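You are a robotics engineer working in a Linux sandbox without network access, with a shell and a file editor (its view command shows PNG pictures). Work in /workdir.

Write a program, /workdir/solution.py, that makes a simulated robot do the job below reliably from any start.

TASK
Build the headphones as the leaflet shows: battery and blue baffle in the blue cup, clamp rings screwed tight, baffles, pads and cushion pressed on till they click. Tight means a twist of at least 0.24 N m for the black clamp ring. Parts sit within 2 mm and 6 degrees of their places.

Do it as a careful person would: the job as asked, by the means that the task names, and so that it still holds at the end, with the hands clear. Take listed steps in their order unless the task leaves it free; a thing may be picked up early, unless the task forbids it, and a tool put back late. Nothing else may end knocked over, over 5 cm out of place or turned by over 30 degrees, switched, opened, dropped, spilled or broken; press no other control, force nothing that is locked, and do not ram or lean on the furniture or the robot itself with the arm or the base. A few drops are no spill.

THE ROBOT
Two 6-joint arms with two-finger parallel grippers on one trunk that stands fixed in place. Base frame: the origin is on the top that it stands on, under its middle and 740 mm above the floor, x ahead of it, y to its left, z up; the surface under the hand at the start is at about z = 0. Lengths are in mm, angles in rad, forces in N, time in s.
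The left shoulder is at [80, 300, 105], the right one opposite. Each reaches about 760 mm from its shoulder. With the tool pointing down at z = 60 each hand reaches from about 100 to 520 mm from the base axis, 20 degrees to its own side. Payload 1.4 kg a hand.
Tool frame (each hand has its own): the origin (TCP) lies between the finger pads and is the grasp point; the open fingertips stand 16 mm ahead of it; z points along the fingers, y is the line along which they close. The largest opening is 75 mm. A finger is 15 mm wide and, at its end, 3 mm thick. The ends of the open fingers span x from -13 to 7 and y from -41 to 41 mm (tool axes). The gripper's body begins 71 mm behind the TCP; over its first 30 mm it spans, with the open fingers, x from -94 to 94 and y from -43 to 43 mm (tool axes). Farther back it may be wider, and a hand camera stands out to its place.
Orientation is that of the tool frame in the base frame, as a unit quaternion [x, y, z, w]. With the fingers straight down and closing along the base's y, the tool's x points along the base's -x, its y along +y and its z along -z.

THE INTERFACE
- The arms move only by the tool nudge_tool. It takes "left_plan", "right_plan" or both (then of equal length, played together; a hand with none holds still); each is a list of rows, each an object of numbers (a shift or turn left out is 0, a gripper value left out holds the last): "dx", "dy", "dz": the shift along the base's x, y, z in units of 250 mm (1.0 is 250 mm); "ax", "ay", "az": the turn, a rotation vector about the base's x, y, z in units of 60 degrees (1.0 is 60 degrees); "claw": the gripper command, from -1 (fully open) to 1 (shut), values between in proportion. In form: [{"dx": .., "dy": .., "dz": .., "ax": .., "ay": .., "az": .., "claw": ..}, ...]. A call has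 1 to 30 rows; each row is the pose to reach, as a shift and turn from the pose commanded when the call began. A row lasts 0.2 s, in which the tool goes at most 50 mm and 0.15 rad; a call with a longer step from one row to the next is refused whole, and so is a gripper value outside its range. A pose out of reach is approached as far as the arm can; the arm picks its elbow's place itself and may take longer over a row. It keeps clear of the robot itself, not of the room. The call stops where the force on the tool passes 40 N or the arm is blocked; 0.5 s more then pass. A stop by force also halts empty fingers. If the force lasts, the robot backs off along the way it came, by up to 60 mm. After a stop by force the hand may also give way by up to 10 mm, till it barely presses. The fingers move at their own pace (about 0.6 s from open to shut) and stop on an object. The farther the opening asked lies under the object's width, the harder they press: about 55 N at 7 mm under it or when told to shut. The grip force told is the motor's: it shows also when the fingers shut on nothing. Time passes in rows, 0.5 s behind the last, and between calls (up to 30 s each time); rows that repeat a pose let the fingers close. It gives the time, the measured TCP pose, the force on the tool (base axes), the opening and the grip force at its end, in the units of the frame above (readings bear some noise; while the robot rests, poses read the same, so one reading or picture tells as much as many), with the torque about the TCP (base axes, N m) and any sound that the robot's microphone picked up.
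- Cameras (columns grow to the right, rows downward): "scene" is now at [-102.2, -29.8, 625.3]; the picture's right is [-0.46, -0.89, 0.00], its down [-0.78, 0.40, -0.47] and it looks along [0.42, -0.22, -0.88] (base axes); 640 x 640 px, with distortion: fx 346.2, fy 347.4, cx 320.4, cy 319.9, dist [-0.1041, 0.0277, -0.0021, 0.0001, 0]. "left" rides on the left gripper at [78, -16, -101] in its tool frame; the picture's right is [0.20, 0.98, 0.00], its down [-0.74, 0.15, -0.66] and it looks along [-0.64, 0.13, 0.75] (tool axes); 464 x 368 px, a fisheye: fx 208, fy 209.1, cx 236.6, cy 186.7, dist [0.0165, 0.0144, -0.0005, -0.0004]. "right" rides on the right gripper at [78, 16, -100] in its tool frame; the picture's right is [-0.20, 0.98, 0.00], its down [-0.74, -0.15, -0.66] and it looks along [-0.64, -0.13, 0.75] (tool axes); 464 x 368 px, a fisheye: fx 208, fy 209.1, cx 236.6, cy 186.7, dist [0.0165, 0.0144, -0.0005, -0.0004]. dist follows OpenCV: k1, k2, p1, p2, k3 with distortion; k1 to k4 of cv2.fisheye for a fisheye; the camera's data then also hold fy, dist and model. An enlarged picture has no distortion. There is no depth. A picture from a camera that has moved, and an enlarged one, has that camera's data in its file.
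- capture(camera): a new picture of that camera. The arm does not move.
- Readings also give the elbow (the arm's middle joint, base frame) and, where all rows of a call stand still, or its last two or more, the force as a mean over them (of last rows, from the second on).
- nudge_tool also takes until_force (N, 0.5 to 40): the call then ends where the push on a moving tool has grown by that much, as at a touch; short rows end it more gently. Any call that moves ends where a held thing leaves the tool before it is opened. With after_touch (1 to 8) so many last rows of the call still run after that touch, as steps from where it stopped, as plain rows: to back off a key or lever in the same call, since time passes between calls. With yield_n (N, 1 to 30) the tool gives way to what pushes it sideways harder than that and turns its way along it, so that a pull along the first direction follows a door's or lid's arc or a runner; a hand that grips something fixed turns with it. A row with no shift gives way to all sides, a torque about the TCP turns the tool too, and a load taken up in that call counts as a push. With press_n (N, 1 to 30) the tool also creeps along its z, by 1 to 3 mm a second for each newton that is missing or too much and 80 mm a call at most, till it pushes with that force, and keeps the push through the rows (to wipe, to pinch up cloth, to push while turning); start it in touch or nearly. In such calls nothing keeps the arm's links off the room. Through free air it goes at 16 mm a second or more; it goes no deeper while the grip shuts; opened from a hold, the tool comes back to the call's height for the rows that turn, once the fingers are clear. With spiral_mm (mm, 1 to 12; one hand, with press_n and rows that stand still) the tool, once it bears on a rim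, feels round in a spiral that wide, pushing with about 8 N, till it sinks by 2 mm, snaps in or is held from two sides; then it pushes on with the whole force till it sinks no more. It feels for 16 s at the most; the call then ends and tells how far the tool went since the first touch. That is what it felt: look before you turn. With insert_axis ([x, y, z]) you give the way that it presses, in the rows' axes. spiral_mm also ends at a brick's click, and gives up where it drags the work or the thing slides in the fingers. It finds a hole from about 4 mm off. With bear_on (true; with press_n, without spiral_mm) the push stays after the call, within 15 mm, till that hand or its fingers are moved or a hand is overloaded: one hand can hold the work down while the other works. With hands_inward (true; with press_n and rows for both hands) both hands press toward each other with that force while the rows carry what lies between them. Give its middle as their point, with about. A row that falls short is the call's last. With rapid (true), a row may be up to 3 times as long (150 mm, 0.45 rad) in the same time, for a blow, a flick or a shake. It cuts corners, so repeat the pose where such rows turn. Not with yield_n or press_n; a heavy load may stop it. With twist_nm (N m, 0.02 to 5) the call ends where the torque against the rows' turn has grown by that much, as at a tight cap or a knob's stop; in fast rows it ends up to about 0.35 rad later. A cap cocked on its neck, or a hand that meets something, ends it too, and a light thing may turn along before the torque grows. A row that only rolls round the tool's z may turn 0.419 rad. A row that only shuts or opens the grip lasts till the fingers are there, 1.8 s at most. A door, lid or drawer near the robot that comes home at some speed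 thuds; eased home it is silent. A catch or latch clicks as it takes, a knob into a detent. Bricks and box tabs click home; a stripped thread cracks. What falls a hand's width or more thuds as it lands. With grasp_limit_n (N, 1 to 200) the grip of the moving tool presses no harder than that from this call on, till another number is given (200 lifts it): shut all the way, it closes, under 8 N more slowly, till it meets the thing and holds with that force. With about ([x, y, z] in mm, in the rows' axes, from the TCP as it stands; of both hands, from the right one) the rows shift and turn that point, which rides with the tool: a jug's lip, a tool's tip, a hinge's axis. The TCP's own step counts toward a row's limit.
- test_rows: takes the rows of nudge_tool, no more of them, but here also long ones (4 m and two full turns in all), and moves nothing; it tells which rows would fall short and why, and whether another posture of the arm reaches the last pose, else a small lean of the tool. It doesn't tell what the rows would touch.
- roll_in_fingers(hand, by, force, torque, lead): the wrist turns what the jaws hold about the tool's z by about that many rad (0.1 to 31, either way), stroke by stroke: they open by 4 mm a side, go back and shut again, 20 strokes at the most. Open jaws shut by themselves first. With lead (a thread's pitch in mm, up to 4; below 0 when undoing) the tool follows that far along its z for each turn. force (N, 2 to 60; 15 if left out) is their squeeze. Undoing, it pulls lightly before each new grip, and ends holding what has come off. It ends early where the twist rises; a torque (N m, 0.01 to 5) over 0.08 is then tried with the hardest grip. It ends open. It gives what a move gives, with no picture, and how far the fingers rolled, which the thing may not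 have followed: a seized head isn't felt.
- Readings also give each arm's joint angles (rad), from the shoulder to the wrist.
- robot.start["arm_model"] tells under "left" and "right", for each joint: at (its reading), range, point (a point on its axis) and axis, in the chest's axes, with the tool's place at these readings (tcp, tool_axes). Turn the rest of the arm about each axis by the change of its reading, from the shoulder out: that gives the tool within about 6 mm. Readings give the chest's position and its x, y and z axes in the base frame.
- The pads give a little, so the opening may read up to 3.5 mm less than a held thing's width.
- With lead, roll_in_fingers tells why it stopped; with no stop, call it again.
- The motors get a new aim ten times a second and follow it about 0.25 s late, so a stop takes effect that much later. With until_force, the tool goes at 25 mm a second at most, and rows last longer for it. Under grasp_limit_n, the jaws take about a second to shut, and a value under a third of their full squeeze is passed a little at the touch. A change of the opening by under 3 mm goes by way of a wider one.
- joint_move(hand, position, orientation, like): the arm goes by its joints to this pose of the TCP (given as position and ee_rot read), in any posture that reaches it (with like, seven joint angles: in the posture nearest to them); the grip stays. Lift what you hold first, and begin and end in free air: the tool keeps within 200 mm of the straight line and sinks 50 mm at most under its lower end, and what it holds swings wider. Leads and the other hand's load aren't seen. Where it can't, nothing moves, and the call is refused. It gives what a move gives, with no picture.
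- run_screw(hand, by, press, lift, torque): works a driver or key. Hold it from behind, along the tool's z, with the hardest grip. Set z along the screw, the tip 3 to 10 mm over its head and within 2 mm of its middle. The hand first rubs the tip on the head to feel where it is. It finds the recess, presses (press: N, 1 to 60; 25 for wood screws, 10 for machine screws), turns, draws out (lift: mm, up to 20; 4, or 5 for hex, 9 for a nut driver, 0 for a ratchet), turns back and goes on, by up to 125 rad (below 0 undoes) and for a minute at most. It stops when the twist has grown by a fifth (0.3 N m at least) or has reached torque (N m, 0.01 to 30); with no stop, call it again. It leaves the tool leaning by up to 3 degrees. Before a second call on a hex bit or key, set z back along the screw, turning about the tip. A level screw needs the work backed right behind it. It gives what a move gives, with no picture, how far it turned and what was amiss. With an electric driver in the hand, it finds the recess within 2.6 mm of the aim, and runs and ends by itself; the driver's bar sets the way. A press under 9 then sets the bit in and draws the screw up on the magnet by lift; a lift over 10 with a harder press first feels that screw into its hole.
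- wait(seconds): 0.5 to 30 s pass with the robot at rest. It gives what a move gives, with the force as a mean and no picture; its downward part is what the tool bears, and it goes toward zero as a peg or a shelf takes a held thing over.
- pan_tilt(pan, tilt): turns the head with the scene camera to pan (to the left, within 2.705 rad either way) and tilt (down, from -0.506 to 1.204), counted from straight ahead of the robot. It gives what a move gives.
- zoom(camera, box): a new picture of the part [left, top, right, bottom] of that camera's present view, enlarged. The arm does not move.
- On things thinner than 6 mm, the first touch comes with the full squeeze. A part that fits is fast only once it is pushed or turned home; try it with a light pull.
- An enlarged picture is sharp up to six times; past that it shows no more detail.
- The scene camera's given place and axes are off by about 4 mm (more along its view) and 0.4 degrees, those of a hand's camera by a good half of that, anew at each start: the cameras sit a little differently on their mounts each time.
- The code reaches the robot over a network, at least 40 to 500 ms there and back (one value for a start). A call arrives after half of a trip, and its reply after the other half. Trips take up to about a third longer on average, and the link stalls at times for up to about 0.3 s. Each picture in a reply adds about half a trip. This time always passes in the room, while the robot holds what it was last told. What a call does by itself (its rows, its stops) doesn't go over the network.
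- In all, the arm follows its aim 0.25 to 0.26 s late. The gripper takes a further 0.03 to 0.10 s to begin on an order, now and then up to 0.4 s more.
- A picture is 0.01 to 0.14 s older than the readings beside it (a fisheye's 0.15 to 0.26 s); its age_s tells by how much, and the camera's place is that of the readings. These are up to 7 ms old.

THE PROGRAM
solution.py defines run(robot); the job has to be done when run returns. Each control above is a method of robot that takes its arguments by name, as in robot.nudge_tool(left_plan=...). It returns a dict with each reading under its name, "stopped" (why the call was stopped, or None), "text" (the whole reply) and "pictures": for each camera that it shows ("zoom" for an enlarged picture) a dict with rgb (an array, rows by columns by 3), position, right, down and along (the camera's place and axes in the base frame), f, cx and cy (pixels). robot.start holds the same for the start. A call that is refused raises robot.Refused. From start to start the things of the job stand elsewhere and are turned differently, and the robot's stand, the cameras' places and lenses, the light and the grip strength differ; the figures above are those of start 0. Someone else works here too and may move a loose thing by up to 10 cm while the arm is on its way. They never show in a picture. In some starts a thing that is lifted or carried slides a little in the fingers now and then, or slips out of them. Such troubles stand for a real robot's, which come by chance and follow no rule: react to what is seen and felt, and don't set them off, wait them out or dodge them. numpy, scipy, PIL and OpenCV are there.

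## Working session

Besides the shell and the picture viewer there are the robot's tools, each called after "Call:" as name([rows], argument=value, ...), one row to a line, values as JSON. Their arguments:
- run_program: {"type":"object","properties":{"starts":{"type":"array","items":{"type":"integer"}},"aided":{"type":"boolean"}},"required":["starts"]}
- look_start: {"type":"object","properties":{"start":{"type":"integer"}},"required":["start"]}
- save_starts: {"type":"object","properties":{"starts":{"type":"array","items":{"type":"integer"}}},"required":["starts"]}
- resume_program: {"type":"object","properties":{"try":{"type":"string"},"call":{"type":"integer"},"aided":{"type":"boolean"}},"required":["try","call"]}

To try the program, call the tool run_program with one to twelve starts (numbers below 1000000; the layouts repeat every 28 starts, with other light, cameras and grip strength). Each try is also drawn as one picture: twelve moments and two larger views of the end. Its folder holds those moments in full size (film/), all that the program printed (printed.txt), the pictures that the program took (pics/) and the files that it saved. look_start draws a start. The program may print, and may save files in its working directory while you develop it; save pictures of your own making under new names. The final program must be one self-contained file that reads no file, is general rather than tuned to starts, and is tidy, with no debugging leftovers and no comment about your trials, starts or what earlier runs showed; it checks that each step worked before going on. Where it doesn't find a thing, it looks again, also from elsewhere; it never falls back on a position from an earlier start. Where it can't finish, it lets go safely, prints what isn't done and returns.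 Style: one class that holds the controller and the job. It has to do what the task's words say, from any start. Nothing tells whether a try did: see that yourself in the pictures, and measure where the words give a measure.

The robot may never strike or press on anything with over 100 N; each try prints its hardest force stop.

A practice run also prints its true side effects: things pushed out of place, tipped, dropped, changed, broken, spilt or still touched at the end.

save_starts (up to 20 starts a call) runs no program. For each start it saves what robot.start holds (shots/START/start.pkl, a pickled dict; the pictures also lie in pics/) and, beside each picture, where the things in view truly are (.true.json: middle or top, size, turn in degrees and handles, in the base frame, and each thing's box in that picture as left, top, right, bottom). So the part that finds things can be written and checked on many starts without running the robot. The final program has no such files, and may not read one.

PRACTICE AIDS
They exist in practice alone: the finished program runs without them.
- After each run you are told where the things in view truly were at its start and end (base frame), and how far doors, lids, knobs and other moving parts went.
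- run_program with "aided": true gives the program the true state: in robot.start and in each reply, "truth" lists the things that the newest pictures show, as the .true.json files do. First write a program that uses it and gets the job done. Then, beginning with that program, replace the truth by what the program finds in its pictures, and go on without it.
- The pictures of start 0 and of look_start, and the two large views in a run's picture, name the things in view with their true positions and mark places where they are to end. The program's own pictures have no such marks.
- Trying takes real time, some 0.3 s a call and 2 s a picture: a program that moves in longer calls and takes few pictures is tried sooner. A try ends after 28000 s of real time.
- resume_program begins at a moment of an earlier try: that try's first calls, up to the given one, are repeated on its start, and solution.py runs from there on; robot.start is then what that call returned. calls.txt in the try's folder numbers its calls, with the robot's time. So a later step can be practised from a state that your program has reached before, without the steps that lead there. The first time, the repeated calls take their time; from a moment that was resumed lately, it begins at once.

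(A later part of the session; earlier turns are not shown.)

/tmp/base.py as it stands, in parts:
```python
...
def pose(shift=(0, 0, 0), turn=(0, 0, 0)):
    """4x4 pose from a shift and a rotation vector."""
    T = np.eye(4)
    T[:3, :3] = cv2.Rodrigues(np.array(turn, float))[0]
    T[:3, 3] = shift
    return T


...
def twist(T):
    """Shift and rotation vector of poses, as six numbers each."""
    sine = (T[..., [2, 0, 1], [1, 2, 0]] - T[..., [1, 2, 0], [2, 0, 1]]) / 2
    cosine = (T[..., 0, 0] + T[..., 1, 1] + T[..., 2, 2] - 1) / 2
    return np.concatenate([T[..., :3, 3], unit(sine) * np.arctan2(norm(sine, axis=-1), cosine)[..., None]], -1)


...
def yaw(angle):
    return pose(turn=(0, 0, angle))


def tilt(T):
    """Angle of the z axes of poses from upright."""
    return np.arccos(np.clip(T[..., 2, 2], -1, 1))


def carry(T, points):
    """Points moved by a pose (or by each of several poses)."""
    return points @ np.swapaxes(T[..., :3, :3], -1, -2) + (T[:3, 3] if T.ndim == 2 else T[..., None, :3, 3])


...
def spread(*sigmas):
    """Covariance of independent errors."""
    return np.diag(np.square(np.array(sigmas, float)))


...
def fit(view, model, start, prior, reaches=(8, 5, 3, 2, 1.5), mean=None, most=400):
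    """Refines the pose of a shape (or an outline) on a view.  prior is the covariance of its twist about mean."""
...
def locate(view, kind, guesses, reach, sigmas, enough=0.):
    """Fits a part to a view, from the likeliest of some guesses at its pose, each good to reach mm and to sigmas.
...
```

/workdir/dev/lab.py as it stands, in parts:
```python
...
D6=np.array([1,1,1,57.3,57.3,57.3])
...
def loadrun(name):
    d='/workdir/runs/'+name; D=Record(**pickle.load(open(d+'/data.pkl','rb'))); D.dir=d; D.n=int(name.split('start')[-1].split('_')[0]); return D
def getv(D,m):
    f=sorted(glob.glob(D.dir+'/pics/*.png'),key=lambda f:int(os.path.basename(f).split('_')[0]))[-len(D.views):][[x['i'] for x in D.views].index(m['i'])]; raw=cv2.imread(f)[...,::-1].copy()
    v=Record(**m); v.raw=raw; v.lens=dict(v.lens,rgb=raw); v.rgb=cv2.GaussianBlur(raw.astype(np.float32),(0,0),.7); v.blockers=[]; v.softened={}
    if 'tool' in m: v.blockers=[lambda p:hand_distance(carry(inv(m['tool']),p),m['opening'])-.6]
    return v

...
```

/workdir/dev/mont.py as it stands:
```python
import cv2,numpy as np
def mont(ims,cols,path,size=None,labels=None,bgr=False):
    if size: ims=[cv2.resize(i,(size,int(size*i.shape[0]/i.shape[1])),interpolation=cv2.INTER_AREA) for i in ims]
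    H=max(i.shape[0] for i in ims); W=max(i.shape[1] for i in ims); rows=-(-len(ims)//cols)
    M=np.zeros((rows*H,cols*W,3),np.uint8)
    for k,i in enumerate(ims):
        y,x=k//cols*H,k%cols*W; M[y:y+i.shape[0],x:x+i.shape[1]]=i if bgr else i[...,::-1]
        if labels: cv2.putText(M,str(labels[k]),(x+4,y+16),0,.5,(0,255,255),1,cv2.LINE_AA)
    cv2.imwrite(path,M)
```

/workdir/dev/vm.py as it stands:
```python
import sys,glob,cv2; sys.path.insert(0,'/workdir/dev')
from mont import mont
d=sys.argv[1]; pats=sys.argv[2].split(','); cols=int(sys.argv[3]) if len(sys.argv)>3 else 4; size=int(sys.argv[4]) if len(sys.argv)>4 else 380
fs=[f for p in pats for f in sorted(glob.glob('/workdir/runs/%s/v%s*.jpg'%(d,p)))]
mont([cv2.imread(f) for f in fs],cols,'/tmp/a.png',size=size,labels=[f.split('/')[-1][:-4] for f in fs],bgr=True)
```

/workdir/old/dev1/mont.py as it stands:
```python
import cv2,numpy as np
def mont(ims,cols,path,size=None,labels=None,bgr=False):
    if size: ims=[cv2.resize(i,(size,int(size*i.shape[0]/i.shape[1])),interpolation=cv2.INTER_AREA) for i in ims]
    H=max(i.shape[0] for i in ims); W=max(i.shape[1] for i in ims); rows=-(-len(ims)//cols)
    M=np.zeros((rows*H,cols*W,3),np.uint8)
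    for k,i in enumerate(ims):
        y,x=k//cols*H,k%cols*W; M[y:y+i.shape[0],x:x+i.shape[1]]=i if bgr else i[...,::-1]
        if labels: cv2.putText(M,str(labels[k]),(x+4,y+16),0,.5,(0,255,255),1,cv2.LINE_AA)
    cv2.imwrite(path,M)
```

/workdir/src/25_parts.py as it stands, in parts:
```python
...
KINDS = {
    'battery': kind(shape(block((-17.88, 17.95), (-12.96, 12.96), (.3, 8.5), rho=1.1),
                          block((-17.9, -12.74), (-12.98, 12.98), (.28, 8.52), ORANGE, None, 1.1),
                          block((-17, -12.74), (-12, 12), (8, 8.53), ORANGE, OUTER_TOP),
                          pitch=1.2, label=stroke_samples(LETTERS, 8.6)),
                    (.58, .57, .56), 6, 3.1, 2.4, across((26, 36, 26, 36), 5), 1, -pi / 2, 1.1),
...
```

```bash
cd /workdir && python3 dev/vm.py 049_start209 459,462,465,468,555,558 3 500; cat src/30_vision.py
```

```text
# ---------------------------------------------------------------- vision

RAY = np.array([.4, .8, 1.3, 2, 3, 4.5, 6.5, 9, 12, 15, 18, 21, 25, 29, 34, 40, 48, 58, 70])
RAY = np.r_[-RAY[::-1], 0, RAY]
HOPS = np.random.default_rng(0).normal(size=(4, 12, 6))
FIRM = 6                                                    # the colour step, per pixel, of an edge that counts in full


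def camera_pose(lens):
    return axes_pose(lens['position'], [lens[axis] for axis in ('right', 'down', 'along')])


def project(view, points):
    """Pixels of world points in a view."""
    x, y, z = np.moveaxis(carry(inv(view.pose), points), -1, 0)
    lens = view.lens
    if lens.get('model') == 'fisheye':
        r = np.hypot(x, y) + 1e-9
        angle = np.arctan2(r, z)
        gain = angle * np.polyval([*lens['dist'][::-1], 1], angle ** 2) / r
        x, y = x * gain, y * gain
    else:
        x, y = x / np.maximum(z, 1), y / np.maximum(z, 1)
    if lens.get('model') == 'radial':
        k1, k2, p1, p2, k3 = lens['dist']
        r2 = np.minimum(x * x + y * y, 2.5)
        gain = np.polyval([k3, k2, k1, 1], r2)
        x, y = x * gain + 2 * p1 * x * y + p2 * (r2 + 2 * x * x), y * gain + p1 * (r2 + 2 * y * y) + 2 * p2 * x * y
    return np.stack([lens['f'] * x + lens['cx'], lens.get('fy', lens['f']) * y + lens['cy']], -1)


def sample(image, pixels):
    flat = pixels.astype(np.float32).reshape(-1, pixels.shape[-2], 2)
    values = cv2.remap(image, flat[..., 0], flat[..., 1], cv2.INTER_LINEAR, borderMode=cv2.BORDER_REPLICATE)
    return values.reshape(pixels.shape[:-1] + image.shape[2:])


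def in_frame(view, pixels, margin=3):
    return ((pixels > margin) & (pixels < np.array(view.rgb.shape[1::-1]) - 1 - margin)).all(-1)


def blocker(model, T):
    return lambda points: distances(model, carry(inv(T), points)).min(0) - .5


def unblocked(view, points):
    """Which world points none of the view's blockers (signed distance functions) hides."""
    toward = unit(view.pose[:3, 3] - points)
    rays = points[:, None] + toward[:, None] * np.r_[1.5:60:2.5, 60:120:5, 120:250:8][:, None]
    free = np.ones(len(points), bool)
    for gaps in view.blockers:
        free &= gaps(rays).min(1) > .4
    return free


def legible(view, model, T):
    """Outline rows along both sides of the strokes on a shape, as wide as they look, if the view can show them."""
    camera = carry(inv(T), view.pose[:3, 3])
    pixel = norm(camera) / view.lens['f']
    rows = model.label[:None if pixel < .42 and camera[2] > norm(camera) / 3 else 0].copy()
    rows[:, :3] += np.cross([0, 0, 1], rows[:, 3:6]) * np.hypot(.2, pixel)
    return rows


def outline(view, model, T, most=400, fine=False):
    """The edges of a shape at pose T that show: rows of (point, tangent, colour step across the edge)."""
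    edges = model.edges[in_frame(view, project(view, carry(T, model.edges[:, :3])), -50)]
    edges = edges[np.linspace(0, len(edges) - 1, min(len(edges), 2 * most)).astype(int)]
    core, tangent, face1, face2, rho = np.split(edges, [3, 6, 9, 12], axis=1)
    sight = unit(core - carry(inv(T), view.pose[:3, 3]))
    side = unit(np.cross(tangent, sight))
    flip = np.where(dot(side, face1 + face2) < 0, -1, 1)[:, None]
    side, tangent = side * flip, tangent * flip
    keep = (rho[:, 0] == 0) | (np.minimum(dot(side, face1), dot(side, face2)) > -.02)
    point, tangent, side, sight = (core + rho * side)[keep], tangent[keep], side[keep], sight[keep]
    rays = (point[:, None] + side[:, None] * np.array([[-.5], [.06], [.5]]))[:, :, None]
    gaps = distances(model, rays + sight[:, None, None] * RAY[:, None])
    inside = gaps.min(0) < 0
    first, hit = inside.argmax(-1), inside.any(-1)
    tint = model.tints[np.take_along_axis(gaps.argmin(0), first[..., None], -1)[..., 0]] * hit[..., None]
    rows = np.c_[point, tangent, unit(tint[:, 0] - tint[:, 2])][~hit[:, 1] | (RAY[first[:, 1]] > -.7)]
    letters = legible(view, model, T)
    if fine and len(letters):               # then the edges without a tint of their own can be done without
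        rows = np.vstack([rows[rows[:, 6:].any(1)], letters])
    world = carry(T, rows[:, :3])
    return rows[in_frame(view, project(view, world)) & unblocked(view, world)]


def edge_pixels(view, rows, T):
    """Pixels of outline rows, and the unit normals there that point away from the solid."""
    pixels = project(view, carry(T, rows[:, :3]))
    along = unit(project(view, carry(T, rows[:, :3] + .1 * rows[:, 3:6])) - pixels)
    return pixels, np.c_[along[:, 1], -along[:, 0]]


def contrast(step, expected):
    """How strongly a colour step agrees with the expected one (any step counts where none is expected)."""
    return np.where(expected.any(-1), dot(step, expected), norm(step, axis=-1) * .58)


def find_edges(view, rows, T, reach):
    """The best edge within reach pixels of each outline point: its pixel, its normal and its strength."""
    pixels, normal = edge_pixels(view, rows, T)
    offsets = np.arange(-reach - 1.5, reach + 1.51, .5)
    colours = sample(view.rgb, pixels[:, None] + offsets[:, None] * normal[:, None])
    strength = contrast(colours[:, :-2] - colours[:, 2:], rows[:, None, 6:9])
    before, here, after = strength[:, :-2], strength[:, 1:-1], strength[:, 2:]
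    offsets = offsets[2:-2]
    peaks = np.maximum(here, 0) * ((here >= before) & (here >= after))
    best = np.arange(len(rows)), (np.sqrt(peaks) * np.exp(-(offsets / reach) ** 2 / 2)).argmax(1)
    bend = np.minimum(before[best] - 2 * here[best] + after[best], -1e-6)
    offset = offsets[best[1]] + .5 * np.clip(.5 * (before[best] - after[best]) / bend, -1, 1)
    return pixels + offset[:, None] * normal, normal, peaks[best]


def fit(view, model, start, prior, reaches=(8, 5, 3, 2, 1.5), mean=None, most=400):
    """Refines the pose of a shape (or an outline) on a view.  prior is the covariance of its twist about mean."""
    mean = start if mean is None else mean
    x, weight = twist(inv(mean) @ start), inv(prior)
    nudges = np.diag([.01] * 3 + [1e-4] * 3)
    for turn, reach in enumerate(reaches):
        T = mean @ pose(x[:3], x[3:])
        if turn % 2 == 0:
            rows = outline(view, model, T, most, reach < 4) if isinstance(model, Record) else model
        if len(rows) < 12:
            return Record(pose=start, score=0., count=0, info=np.zeros((6, 6)))
        found, normal, strength = find_edges(view, rows, T, reach)
        ok = strength > 1.5
        trials = np.array([carry(mean @ pose(y[:3], y[3:]), rows[ok, :3]) for y in [x, *(x + nudges)]])
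        misses = dot(project(view, trials) - found[ok], normal[ok])
        miss, slope = misses[0], (misses[1:] - misses[0]).T / np.diag(nudges)
        for width in reach, reach / 2, reach / 4, reach / 4:
            trust = 1 / (1 + (miss / max(width, .4)) ** 2) / max(width, 1) ** 2
            info = slope.T @ (slope * trust[:, None])
            step = -np.linalg.solve(info + weight, slope.T @ (trust * miss) + weight @ x)
            x, miss = x + step, miss + slope @ step
    count = np.minimum(strength[ok] / FIRM, 1) @ (abs(miss) < .8)
    return Record(pose=mean @ pose(x[:3], x[3:]), score=count / len(rows), count=count, info=info)


def slide(view, model, T, reach):
    """The pose, shifted across the line of sight by up to reach mm, at which the outline meets most edges, and how
    well it does there."""
    rows = outline(view, model, T, 110) if isinstance(model, Record) else model
    if len(rows) < 12:
        return T, 0.
    middle = carry(T, rows[:, :3].mean(0))
    sight = unit(middle - view.pose[:3, 3])
    across = view.pose[:3, :2].T - np.outer(view.pose[:3, :2].T @ sight, sight)
    slope = (project(view, middle + across) - project(view, middle)).T
    reach = reach * norm(slope, axis=0).mean()
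    stride = max(1, round(reach / 20))
    if stride not in view.softened:
        view.softened[stride] = cv2.GaussianBlur(view.rgb, (0, 0), stride)
    pixels, normal = edge_pixels(view, rows, T)
    steps = np.arange(-reach, reach + .1, stride)
    shifts = np.stack(np.meshgrid(steps, steps), -1).reshape(-1, 1, 2)
    inner, outer = (sample(view.softened[stride], pixels + shifts + side * normal) for side in (-stride, stride))
    merit = np.clip(contrast(inner - outer, rows[:, 6:9]) / 8, -1, 1).mean(1)
    return pose(np.linalg.solve(slope, shifts[merit.argmax(), 0]) @ across) @ T, merit.max()


def locate(view, kind, guesses, reach, sigmas, enough=0.):
    """Fits a part to a view, from the likeliest of some guesses at its pose, each good to reach mm and to sigmas.
    A fit that doesn't score enough may have caught on wrong edges, and is tried again from nearby."""
    prior = spread(*sigmas[:5], sigmas[5] if kind.symmetry < ROUND else 1e-4)
    facing = [T for T in guesses if kind.symmetry < ROUND or unit(view.pose[:3, 3] - T[:3, 3]) @ T[:3, 2] > .3]
    starts = sorted((slide(view, kind.model, T, reach) for T in facing or guesses), key=lambda start: -start[1])
    fits = [(fit(view, kind.model, T, prior, reaches, most=150), T)
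            for T, _ in starts[:4 + len(starts) // 15] for reaches in ((10, 7, 5, 3, 2, 1.5), (4, 3, 2, 1.5))]
    best, T = max(fits, key=lambda entry: entry[0].score)
    for hop in HOPS[0] * np.sqrt(np.diag(prior)):
        if best.score < enough:
            start = slide(view, kind.model, best.pose @ pose(hop[:3], hop[3:]), reach)[0]
            other = fit(view, kind.model, start, prior, (16, 10, 7, 5, 3, 2, 1.5), mean=T, most=150)
            best = other if other.score > best.score + .02 else best
    letters = legible(view, kind.model, best.pose)
    if len(letters):                        # they are sharp, but have to be met closely
        prior, sight = 4 * prior, unit(T[:3, 3] - view.pose[:3, 3])
        for rough, depth in product((T, best.pose), (0, -3, 3)):
            start = slide(view, letters, pose(depth * sight) @ rough, 3)[0]
            other = fit(view, kind.model, start, prior, (3.9, 3, 2, 1.5), mean=T)
            best = other if other.score > best.score else best
    return fit(view, kind.model, best.pose, prior, (3, 2, 1.5), mean=T)


def favour(view, kind, found, T, sigmas):
    """The fit of a part that keeps within sigmas of a pose to be expected, unless the fit found is clearly better."""
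    bound = fit(view, kind.model, T, spread(*sigmas), (6, 4, 3, 2, 1.5))
    return bound if bound.score > found.score - .1 else found


def levelled(kind, T):
    """The pose of a part turned about its middle till it lies flat."""
    return pose(carry(T, kind.middle)) @ yaw(np.arctan2(T[1, 0] - T[0, 1], T[0, 0] + T[1, 1])) @ pose(-kind.middle)


def on_board(board, points):
    return (abs(carry(inv(board), points)[..., :2] - GROUND.solids[0].box[:2].mean(1))
            < np.diff(GROUND.solids[0].box[:2])[:, 0] / 2).all(-1)


def likely_spots(view, kind, points, board=None):
    """Points, the best first, whose colour against that round them is a part's; with how much it is, up to 1."""
    if not len(points):
        return
    angles = np.arange(12) * pi / 6
    inner, outer = (points[:, None] + radius * np.c_[np.cos(angles), np.sin(angles), 0 * angles]
                    for radius in (kind.girth, kind.radius * 1.1 + 6))
    expected = kind.colour if board is None else kind.colour - TABLE * ~on_board(board, outer)[..., None]
    step = np.log(sample(view.rgb, project(view, inner)) + 12) - np.log(sample(view.rgb, project(view, outer)) + 12)
    miss, whole = (norm(v - .8 * v.mean(-1, keepdims=True), axis=-1) for v in (step - expected, expected))
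    likeness = np.sort(1 - miss / (whole + .03), axis=1)[:, 3:].mean(1)
    while likeness.max() > .45:
        near = norm(points - points[likeness.argmax()], axis=1) < kind.radius * 1.5
        yield points[near & (likeness > .8 * likeness.max())].mean(0), likeness.max()
        likeness[near] = 0
```

View /tmp/a.png

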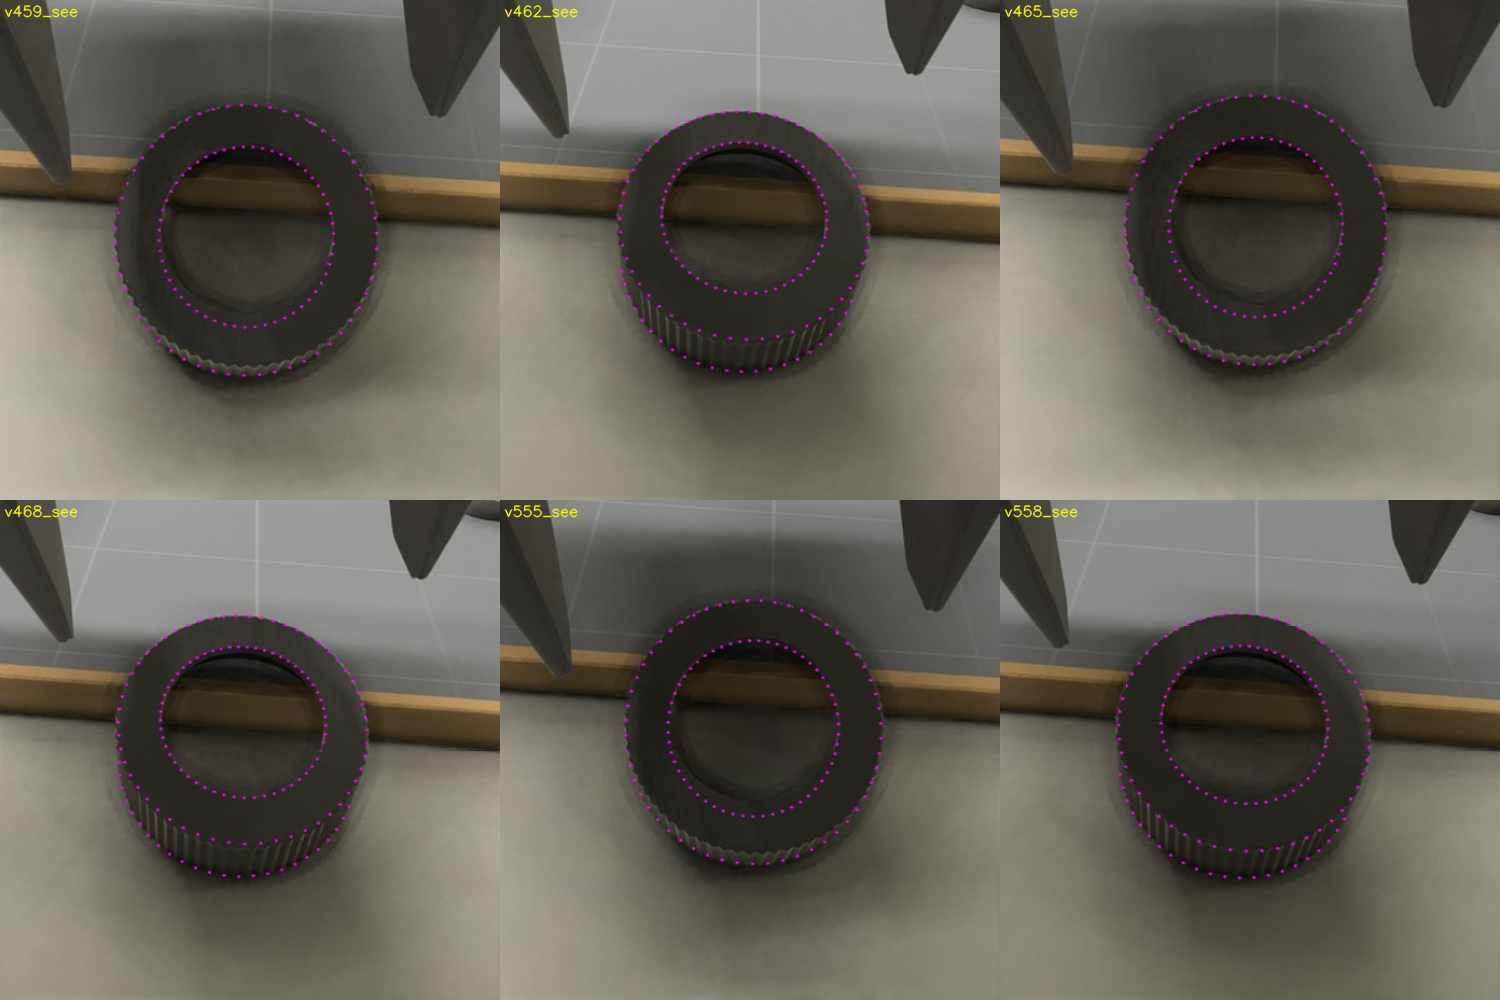

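```bash
cd /workdir && cat src/25_parts.py | sed -n 1,150p; cat src/80_find.py | sed -n 50,131p
```

```text
# ---------------------------------------------------------------- the kit, the board and the hand

BROWN, GOLD, GREEN, ORANGE = (1, 0, -1), (.5, .5, -1), (-1, 1, 0), (1, .3, -1.3)
WHITE, BLACK, GREY = (.6, .6, .6), (-.6, -.6, -.6), (0, 0, 0)
TINT = {'blue': (-1, 0, 1), 'red': (1, -.5, -.5)}

# The places where parts go, from the middle of the headphone frame on top of the board.
PLACES = {'blue': pose((-70, 66, 0)), 'red': pose((-70, -66, 0)), 'band': pose((115.2, 0, 0))}
BOARD_TOP = 12
OVER = np.array([0, 0, 25.])                                # the point of a place that a camera is aimed at
ROUND = 24                                                  # the turns of a round part that are tried


def cup_shape(tint):
    return shape(hoop((37, 39.9), (21.6, 22.2), tint, TOP), hoop((37.1, 44), (3, 21.5), BLACK, None),
                 hoop((40, 41.9), (21, 30), BLACK, None), hoop((41.2, 41.9), (21, 31), BLACK, OUTER_TOP),
                 hoop((41.9, 43), (25, 31), WHITE, None), hoop((42, 46.05), (17, 25.6), WHITE, OUTER_TOP),
                 hoop((45, 46.1), (20, 23.6), tint, (1, 0, -1)), hoop(38, (0, 3.1), BLACK, None))


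def baffle_shape(tint):
    return shape(hoop((19, 40), (1.3, 3.2), tint, OUTER), hoop((20.45, 23.5), (2, 10.1), tint, TOP),
                 hoop((17.95, 21), (.1, 8), tint, (-1, 0, 0)))


def frame_shape(models):
    return shape(*[solid for place in PLACES for solid in shifted(models[place], PLACES[place][:3, 3])])


BARE = {'blue': cup_shape(TINT['blue']), 'red': cup_shape(TINT['red']),
        'band': shape(hoop((78.3, 82.1), (0, 27.8), WHITE, TOP, span=1.2, at=(-80.3, 0)))}
CLAMP = [hoop((17.5, 26.2), (40.2, 42.2), BLACK, (-1, 0, 0)), hoop(17.45, (38, 40.25), WHITE, None)]
POCKET = shape(*[block((x - .9, x + .9), (-20.3, 20.3), (3, 5.5), edges=None) for x in (-14.4, 14.4)],
               *[block((-15.3, 15.3), (y - .9, y + .9), (3, 5.5), edges=None) for y in (-19.4, 19.4)],
               *[hoop(2, (3, 18), edges=None, at=(x, y)) for x in (-18, 18) for y in (-18, 18)])
GROUND = shape(block((-168, 152), (-400, 400), (-12, 0), edges=None),
               *[hoop(22.5, (-12, 4), edges=None, at=(-50, y)) for y in (-288, 288)])
FIXTURES = shape(*[hoop((46, 62), (0, 22), edges=None, at=(-70, y)) for y in (-66, 66)],
                 *[block((-24, 62), (y - 12, y + 12), (0, 28), edges=None) for y in (-72, 72)],
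                 *[hoop(24, (0, 8), edges=None, at=(-130, y)) for y in (-280, 280)],
                 block((127, 134), (-336, -304), (0, 6), edges=None))
ROOM = shape(block((-900, 900), (-900, -600), (-12, 900), edges=None),
             block((-20, 900), (645, 900), (-12, 900), edges=None))
TRUNK = shape(*[block((34, 86), (y - 99, y + 99), (-99, 59), edges=None) for y in (-300, 300)],
              block((-150, 30), (-30, 30), (-9, 600), edges=None))
LEAFLET, LEAFLET_AT = shape(block((0, 99), (-214, 214), (0, 300), edges=None)), pose((173, 0, -12), (0, .47, 0))


def kind(model, colour, girth, seat, entry, grips, symmetry=ROUND, seat_yaw=0., play=1.7, clicks=False, leans=None,
         proud=0., least=.45):
    """colour: its logarithm against the board's, girth mm from the middle; seat: the height of its place over the
    board; entry: how far above that it meets the rim it has to pass; grips: (pose of the point between the
    fingertips, whose y they close along; width gripped); symmetry: in how many turns it is the same; play: how far
    aside it may sit; leans: the angles about its y at which it lies still, each with the angle at which to let it go
    so that it rights itself by a step; proud: how far it is screwed down; least: the score of a fit from which on it
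    is taken to be seen."""
    points = skin(model)
    low, high = points.min(0), points.max(0)
    return Record(model=model, colour=np.array(colour), girth=girth, seat=pose((0, 0, seat), (0, 0, seat_yaw)),
                  entry=entry, grips=grips, symmetry=symmetry, clicks=clicks, leans=leans or {0: 0}, skin=points,
                  middle=(low + high) / 2, radius=(high - low)[:2].max() / 2, slim=(high - low)[:2].min() / 2,
                  height=high[2], play=play, proud=proud, least=least)


def symmetries(kind, fineness=1):
    count = kind.symmetry * (fineness if kind.symmetry == ROUND else 1)
    return np.array([yaw(2 * pi * k / count) for k in range(count)])


def aligned(kind, T, other):
    """Of the poses in which a part is the same as in T, that nearest to another pose."""
    R, step = inv(T) @ other, 2 * pi / kind.symmetry
    angle = np.arctan2(R[1, 0] - R[0, 1], R[0, 0] + R[1, 1])
    return T @ yaw(angle if kind.symmetry == ROUND else round(angle / step) * step)


def nearest_lean(kind, T):
    """The lean of a part at rest that is nearest to a pose, and how near."""
    gap, lean = min((tilt(T @ pose(turn=(0, -lean, 0))), lean) for lean in kind.leans)
    return lean, gap


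def middle(part):
    return carry(part.pose, part.kind.middle)


def across(widths, height):
    """Grips through the middle of a part: along its y, then each a quarter turn on."""
    return [(pose((0, 0, height)) @ yaw(k * pi / 2), width) for k, width in enumerate(widths)]


def mid_arc(radius, height, side, width):
    """Grips from one side at the middle of the cushion's arc; anywhere else it would swing in the fingers."""
    return [(pose((radius - 80.3, 0, height), (0, side, 0)) @ yaw(turn), width) for turn in (pi / 2, -pi / 2)]


# The straight strokes of "LI-PO 3.7 V / 850 mAh" on the battery, whose shiny edges alone are no sure guide.
LETTERS = [(-168, 73, -169, 28), (-159, 22, -133, 21), (-115, 71, -115, 22), (-61, 22, -60, 69), (-52, 71, -34, 70),
           (-52, 41, -34, 42), (12, 71, 30, 71), (12, 21, 30, 22), (43, 54, 42, 36), (161, 71, 188, 70),
           (188, 64, 171, 26), (234, 69, 249, 26), (260, 28, 274, 71), (-117, -25, -99, -25), (-117, -75, -99, -76),
           (-67, -25, -42, -23), (-24, -38, -24, -62), (4, -38, 4, -62), (52, -40, 52, -75), (106, -44, 107, -77),
           (129, -75, 143, -32), (156, -32, 171, -75), (194, -24, 194, -77), (223, -46, 224, -77)]
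ARC = dict(span=.584, at=(-80.3, 0))
KINDS = {
    'battery': kind(shape(block((-17.88, 17.95), (-12.96, 12.96), (.3, 8.5), rho=1.1),
                          block((-17.9, -12.74), (-12.98, 12.98), (.28, 8.52), ORANGE, None, 1.1),
                          block((-17, -12.74), (-12, 12), (8, 8.53), ORANGE, OUTER_TOP),
                          pitch=1.2, label=stroke_samples(LETTERS, 8.6)),
                    (.58, .57, .56), 6, 3.1, 2.4, across((26, 36, 26, 36), 5), 1, -pi / 2, 1.1),
    'module': kind(shape(block((-18, 18), (-13.05, 13.05), (0, 2.4), GREEN, rho=1.1),
                         block((-12, 12), (-12, 12), (1.4, 9.2), GOLD, rho=1.1)),
                   (.36, .18, -.57), 7, 3.1, 2.4, across((24, 24), 5.2), 2, -pi / 2, 1.1),
    'felt': kind(shape(hoop(22, (0, 7.8), GOLD, rho=1.1), hoop(22.01, (5, 6.7), GOLD, OUTER_TOP)),
                 (.58, .5, .19), 12, 12.1, 6, across([44], 3), play=1.4),
    'blue baffle': kind(baffle_shape(TINT['blue']), (-.5, -.11, .34), 26, 22.2, 9, across([47], 4.8), clicks=True),
    'red baffle': kind(baffle_shape(TINT['red']), (.4, -.6, -.72), 26, 22.2, 9, across([47], 4.8), clicks=True),
    'driver': kind(shape(hoop(18.25, (9, 14.3), GOLD, TOP), hoop((18.35, 19.4), (9, 15.45), GREY, INNER_TOP, .2),
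                         hoop((18.27, 20), (6.3, 14), GREY, None), hoop(15, (0, 9), GOLD, None)),
                   (.27, .01, -.85), 10, 23.6, 3, across([40], 11)),
    'grille': kind(shape(hoop(22.1, (0, 5.3))), (.37, .34, .27), 12, 34.9, 5, across([45], 0) + across([45], 1.3)),
    'ring': kind(shape(hoop((24, 26.8), (0, 14.2), edges=(1, 0, -1)), hoop((17.5, 26.2), (14, 15.1), edges=TOP)),
                 (-.9, -.9, -.93), 22, 27.1, 13, across([54], 5), play=2.5, proud=3.4),
    'pad': kind(shape(hoop((29.2, 47.15), (5.8, 29.7), BROWN, rho=7.6), hoop((38, 45.7), (7.7, 16), BROWN, None),
                      hoop((43.5, 45.8), (0, 7.7), edges=OUTER)),
                (.12, -.28, -.61), 38, 26, 7, [(pose((0, y, 18.5)), 19) for y in (38.2, -38.2)], clicks=True),
    'cushion': kind(shape(hoop((67.3, 78.2), (0, 30.5), BROWN, rho=2.6, **ARC),
                          hoop((83.5, 86.5), (7.9, 31), BROWN, rho=1.2, **ARC),
                          hoop((76.5, 86.45), (28.3, 31), BROWN, rho=1.1, **ARC)),
                    (.01, -.38, -.73), 7, 0, 20, mid_arc(76.9, 19, 0, 20) + mid_arc(76.9, 18, pi, 20)
                    + mid_arc(73.1, 15.5, -pi / 2, 31) + mid_arc(71.5, 15.5, pi / 2, 31),
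                    1, clicks=True, leans={0: 0, .73: 0, pi / 2: .96, -pi / 2: -.5, pi: 2.2}, least=.35),
}

CUP = Record(colour=np.full(3, -1.2), girth=27, radius=52)
TABLE = np.array([.45, .42, .33])                           # its colour against the board's

STEPS = [('battery', 'blue'), ('module', 'red'), ('felt', 'red'), ('felt', 'blue'), ('blue baffle', 'blue'),
         ('red baffle', 'red'), ('driver', 'red'), ('driver', 'blue'), ('grille', 'blue'), ('grille', 'red'),
         ('ring', 'red'), ('screw', 'red'), ('ring', 'blue'), ('screw', 'blue'), ('pad', 'blue'), ('pad', 'red'),
         ('cushion', 'band')]
RUN_TWIST, PROOF_TWIST = .4, .35                            # N m; both well over the 0.24 that is tight

TIP = np.array([.5, 0, 16])                                 # the middle between the fingertips, in tool axes
RISE = 40                                                   # from how far above a grip is approached
HOPELESS = 100
# How the open fingers may stand to a part: canted, swivelled about the upright, or shifted to one side.
SKEWS = (0, 0, 0), (-.25, 0, 0), (.25, 0, 0), (0, -.3, 0), (0, .3, 0), (0, 0, -11), (0, 0, 11)
DETOURS = sorted(product((0, 50, 100, 160, -80, -160), (0, 70, 140, -40), (0, -110, 110)), key=norm)
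HAND_BODY = np.array([*product((-90, -40, 15), (-43, 0, 43), (-71, -100)), *product((62, 96), (-28, 28), (-85, -148)),
                      *product((-74, -14), (-30, 30), (-150, -200, -260))], float)
                if score > .3:
                    self.board, self.leaflet = board, board @ LEAFLET_AT
                    self.make_homes()
                    for arm in self.arms:
                        self.park(arm)
                    whole = self.face(board[:3, 3])
                    self.board, score = self.fit_frame(self.picture('scene', whole, board[:3, 3], 160), [board])
                    if score > .6:
                        self.find_leaflet(whole)
                        self.doubt[30:, 30:] = spread(1, 1, .01)
                        return
                    break
        self.board = None
        raise Setback('the headphone frame is not to be seen')

    def guesses(self, kind, point):
        """The ways in which a part may lie at a point: flat, tipped over a near edge of the board, or awry in a cup."""
        tips, in_cup = [np.eye(4)], self.place_at(point) in TINT
        for angle in np.arange(0, 8, 1 if in_cup else 2) * pi / 4:
            out, axis = (self.board @ yaw(angle))[:3, :2].T
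            if in_cup or np.diff(on_board(self.board, point + np.outer([-kind.radius - 6, 14], out)) * 1) < 0:
                tips += [pose(turn=axis * np.arctan(slope / kind.radius)) for slope in (5, 10, 17)]
        turns = np.arange(12 // kind.symmetry or 1) * pi / 6
        return [self.rest(kind, pose(point) @ tip @ yaw(angle) @ pose(turn=(0, lean, 0)) @ pose(-kind.middle))
                for tip in tips for angle in turns for lean in kind.leans]

    def missing(self, name, merit=0):
        found = sum(part.name == name and part.merit >= merit for part in self.loose)
        return sum(step[0] == name for step in self.steps) - found

    def note(self, name, T, merit):
        """Enters a part that was seen, unless better ones were seen in its place or of its kind."""
        kind = KINDS[name]
        part = Record(name=name, kind=kind, pose=T, merit=merit, sure=False, off=None)
        rivals = [other for other in self.loose if norm(middle(other) - middle(part)) < max(kind.slim, other.kind.slim)]
        if all(other.merit < merit for other in rivals):
            self.loose = [other for other in self.loose if not any(other is rival for rival in rivals)] + [part]
            if self.missing(name) < 0:
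                self.drop(min((other for other in self.loose if other.name == name), key=lambda other: other.merit))

    def drop(self, part):
        self.loose = [other for other in self.loose if other is not part]

    def search(self, view, points):
        """Notes the parts that a view shows at some points.  Tells which of the points it shows."""
        seen = self.in_sight(view, points)
        for name, kind in KINDS.items():
            spots = likely_spots(view, kind, points[seen] + [0, 0, .8 * kind.height], self.board)
            for _, (point, likeness) in zip(range(3 * (name in dict(self.steps))), spots):
                if any(norm(middle(part) - point) < part.kind.slim + 8 and part.merit > PLAIN for part in self.loose):
                    continue
                found = locate(view, kind, self.guesses(kind, point), kind.radius / 3 + 5, (5, 5, 5, .05, .05, .2))
                T = found.pose
                for _ in range(2):
                    ray = T[:3, 3] - view.pose[:3, 3]
                    T = pose(ray * (self.rest(kind, T) - T)[2, 3] / ray[2]) @ T
                if found.score > .3 and found.score + likeness > 1.15:
                    self.note(name, T, found.score + likeness)
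        return seen

    def survey(self, wanted):
        """Looks for the parts: from the head, then with the hands where the head can't see and, till those of the
        wanted kind are plainly seen, everywhere."""
        for arm in self.arms:
            self.park(arm)
        points = self.table_points((-70, self.board[1, 3] - 500), (660, self.board[1, 3] + 500))
        whole, unseen = self.face(self.board[:3, 3]), np.ones(len(points), bool)
        for x, y in product((-220, 80), (-300, 0, 300)):
            unseen &= ~self.search(self.picture('scene', whole, carry(self.board, np.array([x, y, 0])), 230), points)
        for todo, names, merit in (unseen, list(KINDS), 0), (np.ones(len(points), bool), [wanted], PLAIN):
            todo &= (points[:, 0] > -20) & (points[:, 0] < 620) & (abs(points[:, 1] - self.board[1, 3]) < 450)
            while todo.sum() > 150 and any(self.missing(name, merit) > 0 for name in names):
                few = points[todo][::todo.sum() // 300 + 1]
                point = few[np.exp(-(norm(few[:, None] - few, axis=-1) / 90) ** 2).sum(1).argmax()]
                gap = norm(points - point, axis=1)
                todo &= gap > 50
                try:
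                    arm = self.hover(self.arms, point, (110, 150))
                except Setback:
                    self.recover()
                else:
                    todo[gap < 220] &= ~self.search(self.look(arm), points[gap < 220]) | (gap[gap < 220] > 170)
```

```bash
cd /workdir && cat dev/core.py | head -30; cat > /tmp/t8.py <<'E'
from lab import *
import core
D=loadrun('049_start209'); K=KINDS['ring']
for m in D.views:
    if m['fn']=='see' and m.get('name')=='ring' and m['i']<475 or m['i'] in(555,558):
        v=getv(D,m); F=m['found']; G=m['guess']
        E=pose(carry(F,K.middle)-carry(G,K.middle))@G
        free=fit(v,K.model,F,spread(5,5,4,.06,.06,1e-4),(3,2,1.5))
        out=[]
        for s in (.005,.01,.02):
            b=fit(v,K.model,E,spread(5,5,5,s,s,s),(6,4,3,2,1.5)); out.append('%.2f t%.0f'%(b.score,np.degrees(tilt(b.pose))))
        print(m['i'],'free %.2f t%.0f'%(free.score,np.degrees(tilt(F))),'guess t%.0f'%np.degrees(tilt(G)),out)
D=loadrun('049_start214'); K=KINDS['cushion']
for m in D.views:
    if m['i'] in (728,733,736,747,822):
        v=getv(D,m); T=m['tool']@m['held']; print(m['i'],m['fn'])
        for d in (-9,-6,-3,0,3,6,9,12):
            S=T@pose((-80.3,0,0))@yaw(d/77)@pose((80.3,0,0))
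            f=locate(v,K,[S],5,(1.5,1.5,1.5,.04,.04,.04)); g=fit(v,K.model,S,spread(1.5,1.5,1.5,.04,.04,.04),(4,3,2,1.5))
            print('  ',d,'%.2f'%f.score,(twist(inv(T)@f.pose)*D6).round(1),'| %.2f'%g.score,(twist(inv(T)@g.pose)*D6).round(1))
E
PYTHONPATH=$PYTHONPATH:dev python3 /tmp/t8.py
```

```text
import glob,pickle,sys,os
_src=''.join(open(f).read() for f in sorted(glob.glob('/workdir/src/*.py')))
import linecache; linecache.cache['SRC']=(len(_src),None,_src.splitlines(True),'SRC'); exec(compile(_src,'SRC','exec'))
from mont import mont
np.set_printoptions(precision=2,suppress=True,linewidth=220)
def V(c):
    v=Record(lens={k:c[k] for k in c if k!='rgb'},raw=c['rgb'],rgb=cv2.GaussianBlur(c['rgb'].astype(np.float32),(0,0),.7),pose=axes_pose(c['position'],[c['right'],c['down'],c['along']]),blockers=[])
    return v
def drawv(v,items,scale=1.5,flip=True):
    im=cv2.resize(np.clip(getattr(v,'raw',v.rgb),0,255).astype(np.uint8),None,fx=scale,fy=scale,interpolation=cv2.INTER_CUBIC)
    for m,T in items:
        rows=outline(v,m,T) if isinstance(m,Record) else m
        if not len(rows): continue
        for u,w in zip((project(v,carry(T,rows[:,:3]))+.5)*scale-.5,rows[:,6:9]): cv2.circle(im,(int(u[0]*16),int(u[1]*16)),12,(0,255,0) if w.any() else (255,0,255),-1,cv2.LINE_AA,4)
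    return np.ascontiguousarray(im[::-1,::-1]) if flip else im
def loadv(tag):
    C=[]
    for n in(2,22,23,14):
        for p in pickle.load(open(f'/workdir/runs/006_start{n}/data.pkl','rb'))['pics']:
            if tag in p['tag']: v=V(p); v.n=n; v.P=p['P']; v.tag=p['tag']; v.true=[t for t in p['truth'] if norm(np.array(t['centre'])-p['P'])<3]; C.append(v)
    return C
def bundle(C,build,g,free,its=6,prior=spread(20,20,20,.1,.1,.1),reaches=(4,3,2,2,1.5,1.5,1.5,1.5,1.5,1.5),quiet=False):
    """C: views with .T ; build(g dict)->shape"""
    g=dict(g); ng=len(free); h=np.array([.01]*3+[1e-4]*3)
    def pts(m,v,T,idx,flip):
        e=m.edges[idx]; sight=unit(e[:,:3]-carry(inv(T),v.pose[:3,3])); side=unit(np.cross(e[:,3:6],sight))*flip
        return e[:,:3]+e[:,12:13]*side
    for it in range(its):
        n=ng+6*len(C); A=np.zeros((n,n)); B=np.zeros(n); rs=[]; m=build(g); ms=[]
        for k in free:
459 free 0.51 t32 guess t17 ['0.43 t17', '0.46 t17', '0.44 t18']
462 free 0.57 t17 guess t32 ['0.27 t32', '0.29 t33', '0.29 t33']
465 free 0.54 t33 guess t17 ['0.41 t17', '0.44 t17', '0.45 t18']
468 free 0.60 t17 guess t33 ['0.28 t33', '0.26 t33', '0.29 t34']
555 free 0.47 t32 guess t19 ['0.36 t19', '0.40 t19', '0.40 t20']
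558 free 0.53 t19 guess t32 ['0.29 t32', '0.28 t32', '0.29 t32']
728 lift
   -9 0.64 [-1.1 -2.9  0.6 -1.9 -0.4 -6. ] | 0.08 [-0.5 -7.8  0.4  0.1  0.5 -6.9]
   -6 0.63 [-1.1 -2.8  0.6 -1.8 -0.5 -6. ] | 0.10 [-0.4 -6.   1.4  3.8 -0.2 -4.4]
   -3 0.61 [-1.1 -2.7  0.5 -1.7 -0.4 -6. ] | 0.12 [-0.4 -3.  -0.3  0.9  1.7 -3.4]
   0 0.47 [-1.   4.5  1.1 -2.  -0.  -0.3] | 0.07 [ 0.4  0.3  0.5  1.7 -0.4 -0.9]
   3 0.47 [-1.   7.3  1.  -2.   0.1  1.8] | 0.09 [-0.3  4.3  0.1  0.4  1.   1.2]
   6 0.44 [-1.2 10.2  1.  -1.9 -0.1  3.9] | 0.09 [-0.2  6.3  0.5  1.9  0.5  3.3]
   9 0.41 [-1.5 13.2  1.  -1.6 -0.1  6.1] | 0.07 [-0.6  9.8  0.5  1.1  0.4  5.1]
   12 0.39 [-2.1 17.   1.1 -1.5  0.3  8.8] | 0.10 [-0.3 12.7  1.5  1.2 -0.8  8.7]
733 watch
   -9 0.87 [ 0.  -7.7 -0.1 -0.1 -0.2 -5.7] | 0.87 [ 0.  -7.7 -0.1 -0.1 -0.2 -5.7]
   -6 0.88 [ 0.1 -7.6 -0.3  0.1 -0.2 -5.6] | 0.88 [ 0.  -7.6 -0.3  0.1 -0.2 -5.6]
   -3 0.87 [ 0.1 -7.4 -0.4  0.3 -0.2 -5.6] | 0.68 [ 0.1 -4.5 -0.1 -0.3  0.1 -3.2]
   0 0.67 [ 0.1  0.3  0.2 -0.4  0.2  0.5] | 0.68 [ 0.2  0.2  0.1 -0.5  0.2  0.4]
   3 0.66 [ 0.2  1.   0.  -0.3  0.1  0.9] | 0.65 [ 0.1  1.   0.2 -0.3  0.2  1. ]
   6 0.63 [-0.3  6.5  0.3 -0.4  0.4  5. ] | 0.63 [-0.   5.8  0.2 -0.3  0.1  4.4]
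   9 0.63 [-0.3  8.5  0.2 -0.2  0.1  6.3] | 0.61 [-0.4  8.8  0.3 -0.1  0.1  6.6]
   12 0.59 [-1.1 13.5  0.3 -0.4  0.2 10.1] | 0.59 [-0.9 12.   0.3 -0.   0.1  8.9]
736 watch
   -9 0.85 [ 0.1 -7.7 -0.2  0.  -0.2 -5.6] | 0.83 [ 0.  -7.8 -0.2 -0.  -0.2 -5.6]
   -6 0.85 [ 0.1 -7.6 -0.4  0.2 -0.3 -5.6] | 0.86 [ 0.1 -7.6 -0.3  0.1 -0.3 -5.6]
   -3 0.85 [ 0.1 -7.3 -0.5  0.4 -0.2 -5.6] | 0.67 [ 0.2 -3.3 -0.  -0.3  0.  -2.2]
   0 0.66 [ 0.2  0.1  0.  -0.3  0.1  0.3] | 0.67 [ 0.2  0.2 -0.  -0.3  0.1  0.3]
   3 0.66 [ 0.2  1.1 -0.  -0.2  0.   0.9] | 0.67 [ 0.2  1.1  0.  -0.2  0.1  1. ]
   6 0.62 [-0.1  6.4  0.2 -0.2  0.   4.8] | 0.62 [-0.   5.9  0.1 -0.2  0.1  4.5]
   9 0.61 [-0.2  8.5 -0.1 -0.3  0.1  6.2] | 0.61 [-0.3  8.9  0.1  0.   0.   6.5]
   12 0.59 [-0.9 12.6  0.4  0.2  0.   9.4] | 0.57 [-0.8 12.1  0.  -0.1  0.2  8.9]
747 watch
   -9 0.79 [-0.1 -7.7 -0.1 -0.2  0.2 -5.3] | 0.78 [-0.2 -7.7 -0.1 -0.3  0.5 -5.2]
   -6 0.77 [-0.1 -7.4 -0.3 -0.2  0.5 -5.2] | 0.77 [-0.1 -7.4 -0.3 -0.2  0.5 -5.2]
   -3 0.77 [-0.2 -7.1 -0.3  0.1  0.5 -5. ] | 0.65 [ 0.  -3.2 -0.1 -0.3  0.6 -2. ]
   0 0.63 [ 0.1  0.5 -0.  -0.1  0.5  0.7] | 0.63 [ 0.1  0.4 -0.1 -0.3  0.6  0.6]
   3 0.61 [-0.1  1.2  0.1  0.3  0.6  1.2] | 0.61 [0.  1.1 0.2 0.1 0.4 1.2]
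   6 0.59 [-0.4  6.4  0.3 -0.1  0.7  5.1] | 0.61 [-0.5  5.5  0.1 -0.   1.   4.4]
   9 0.56 [-0.7  9.5  0.4  0.   0.5  7.3] | 0.58 [-0.6  8.9  0.2 -0.2  0.7  6.9]
   12 0.54 [-1.1 12.5  0.1 -0.1  0.7  9.4] | 0.56 [-1.1 12.1  0.1  0.   0.8  9.1]
822 lift
   -9 0.61 [-1.4 -7.  -0.  -0.5  0.5 -6.3] | 0.61 [-1.6 -8.8 -0.2 -0.4  0.5 -7.7]
   -6 0.82 [-0.8 -1.  -0.2 -0.3  0.3 -2.2] | 0.63 [-1.1 -4.5 -0.1 -0.4  0.5 -4.6]
   -3 0.79 [-0.8 -0.9 -0.2 -0.2  0.3 -2.1] | 0.79 [-0.8 -0.9 -0.4 -0.3  0.3 -2.2]
   0 0.81 [-0.9 -0.8 -0.3 -0.2  0.5 -2. ] | 0.79 [-0.9 -0.8 -0.3 -0.5  0.5 -2. ]
   3 0.64 [-1.   5.  -0.  -0.2  0.5  2.3] | 0.65 [-0.9  3.8 -0.2 -0.3  0.4  1.4]
   6 0.64 [-1.1  7.1 -0.1 -0.1  0.6  3.8] | 0.64 [-1.   7.  -0.2 -0.2  0.4  3.6]
   9 0.60 [-1.5 10.3 -0.  -0.1  0.6  6.1] | 0.61 [-1.2  9.1 -0.1 -0.2  0.4  5.2]
   12 0.58 [-2.7 13.5 -0.6 -0.   2.6  8. ] | 0.60 [-1.7 12.3 -0.2 -0.1  0.8  7.4]
```

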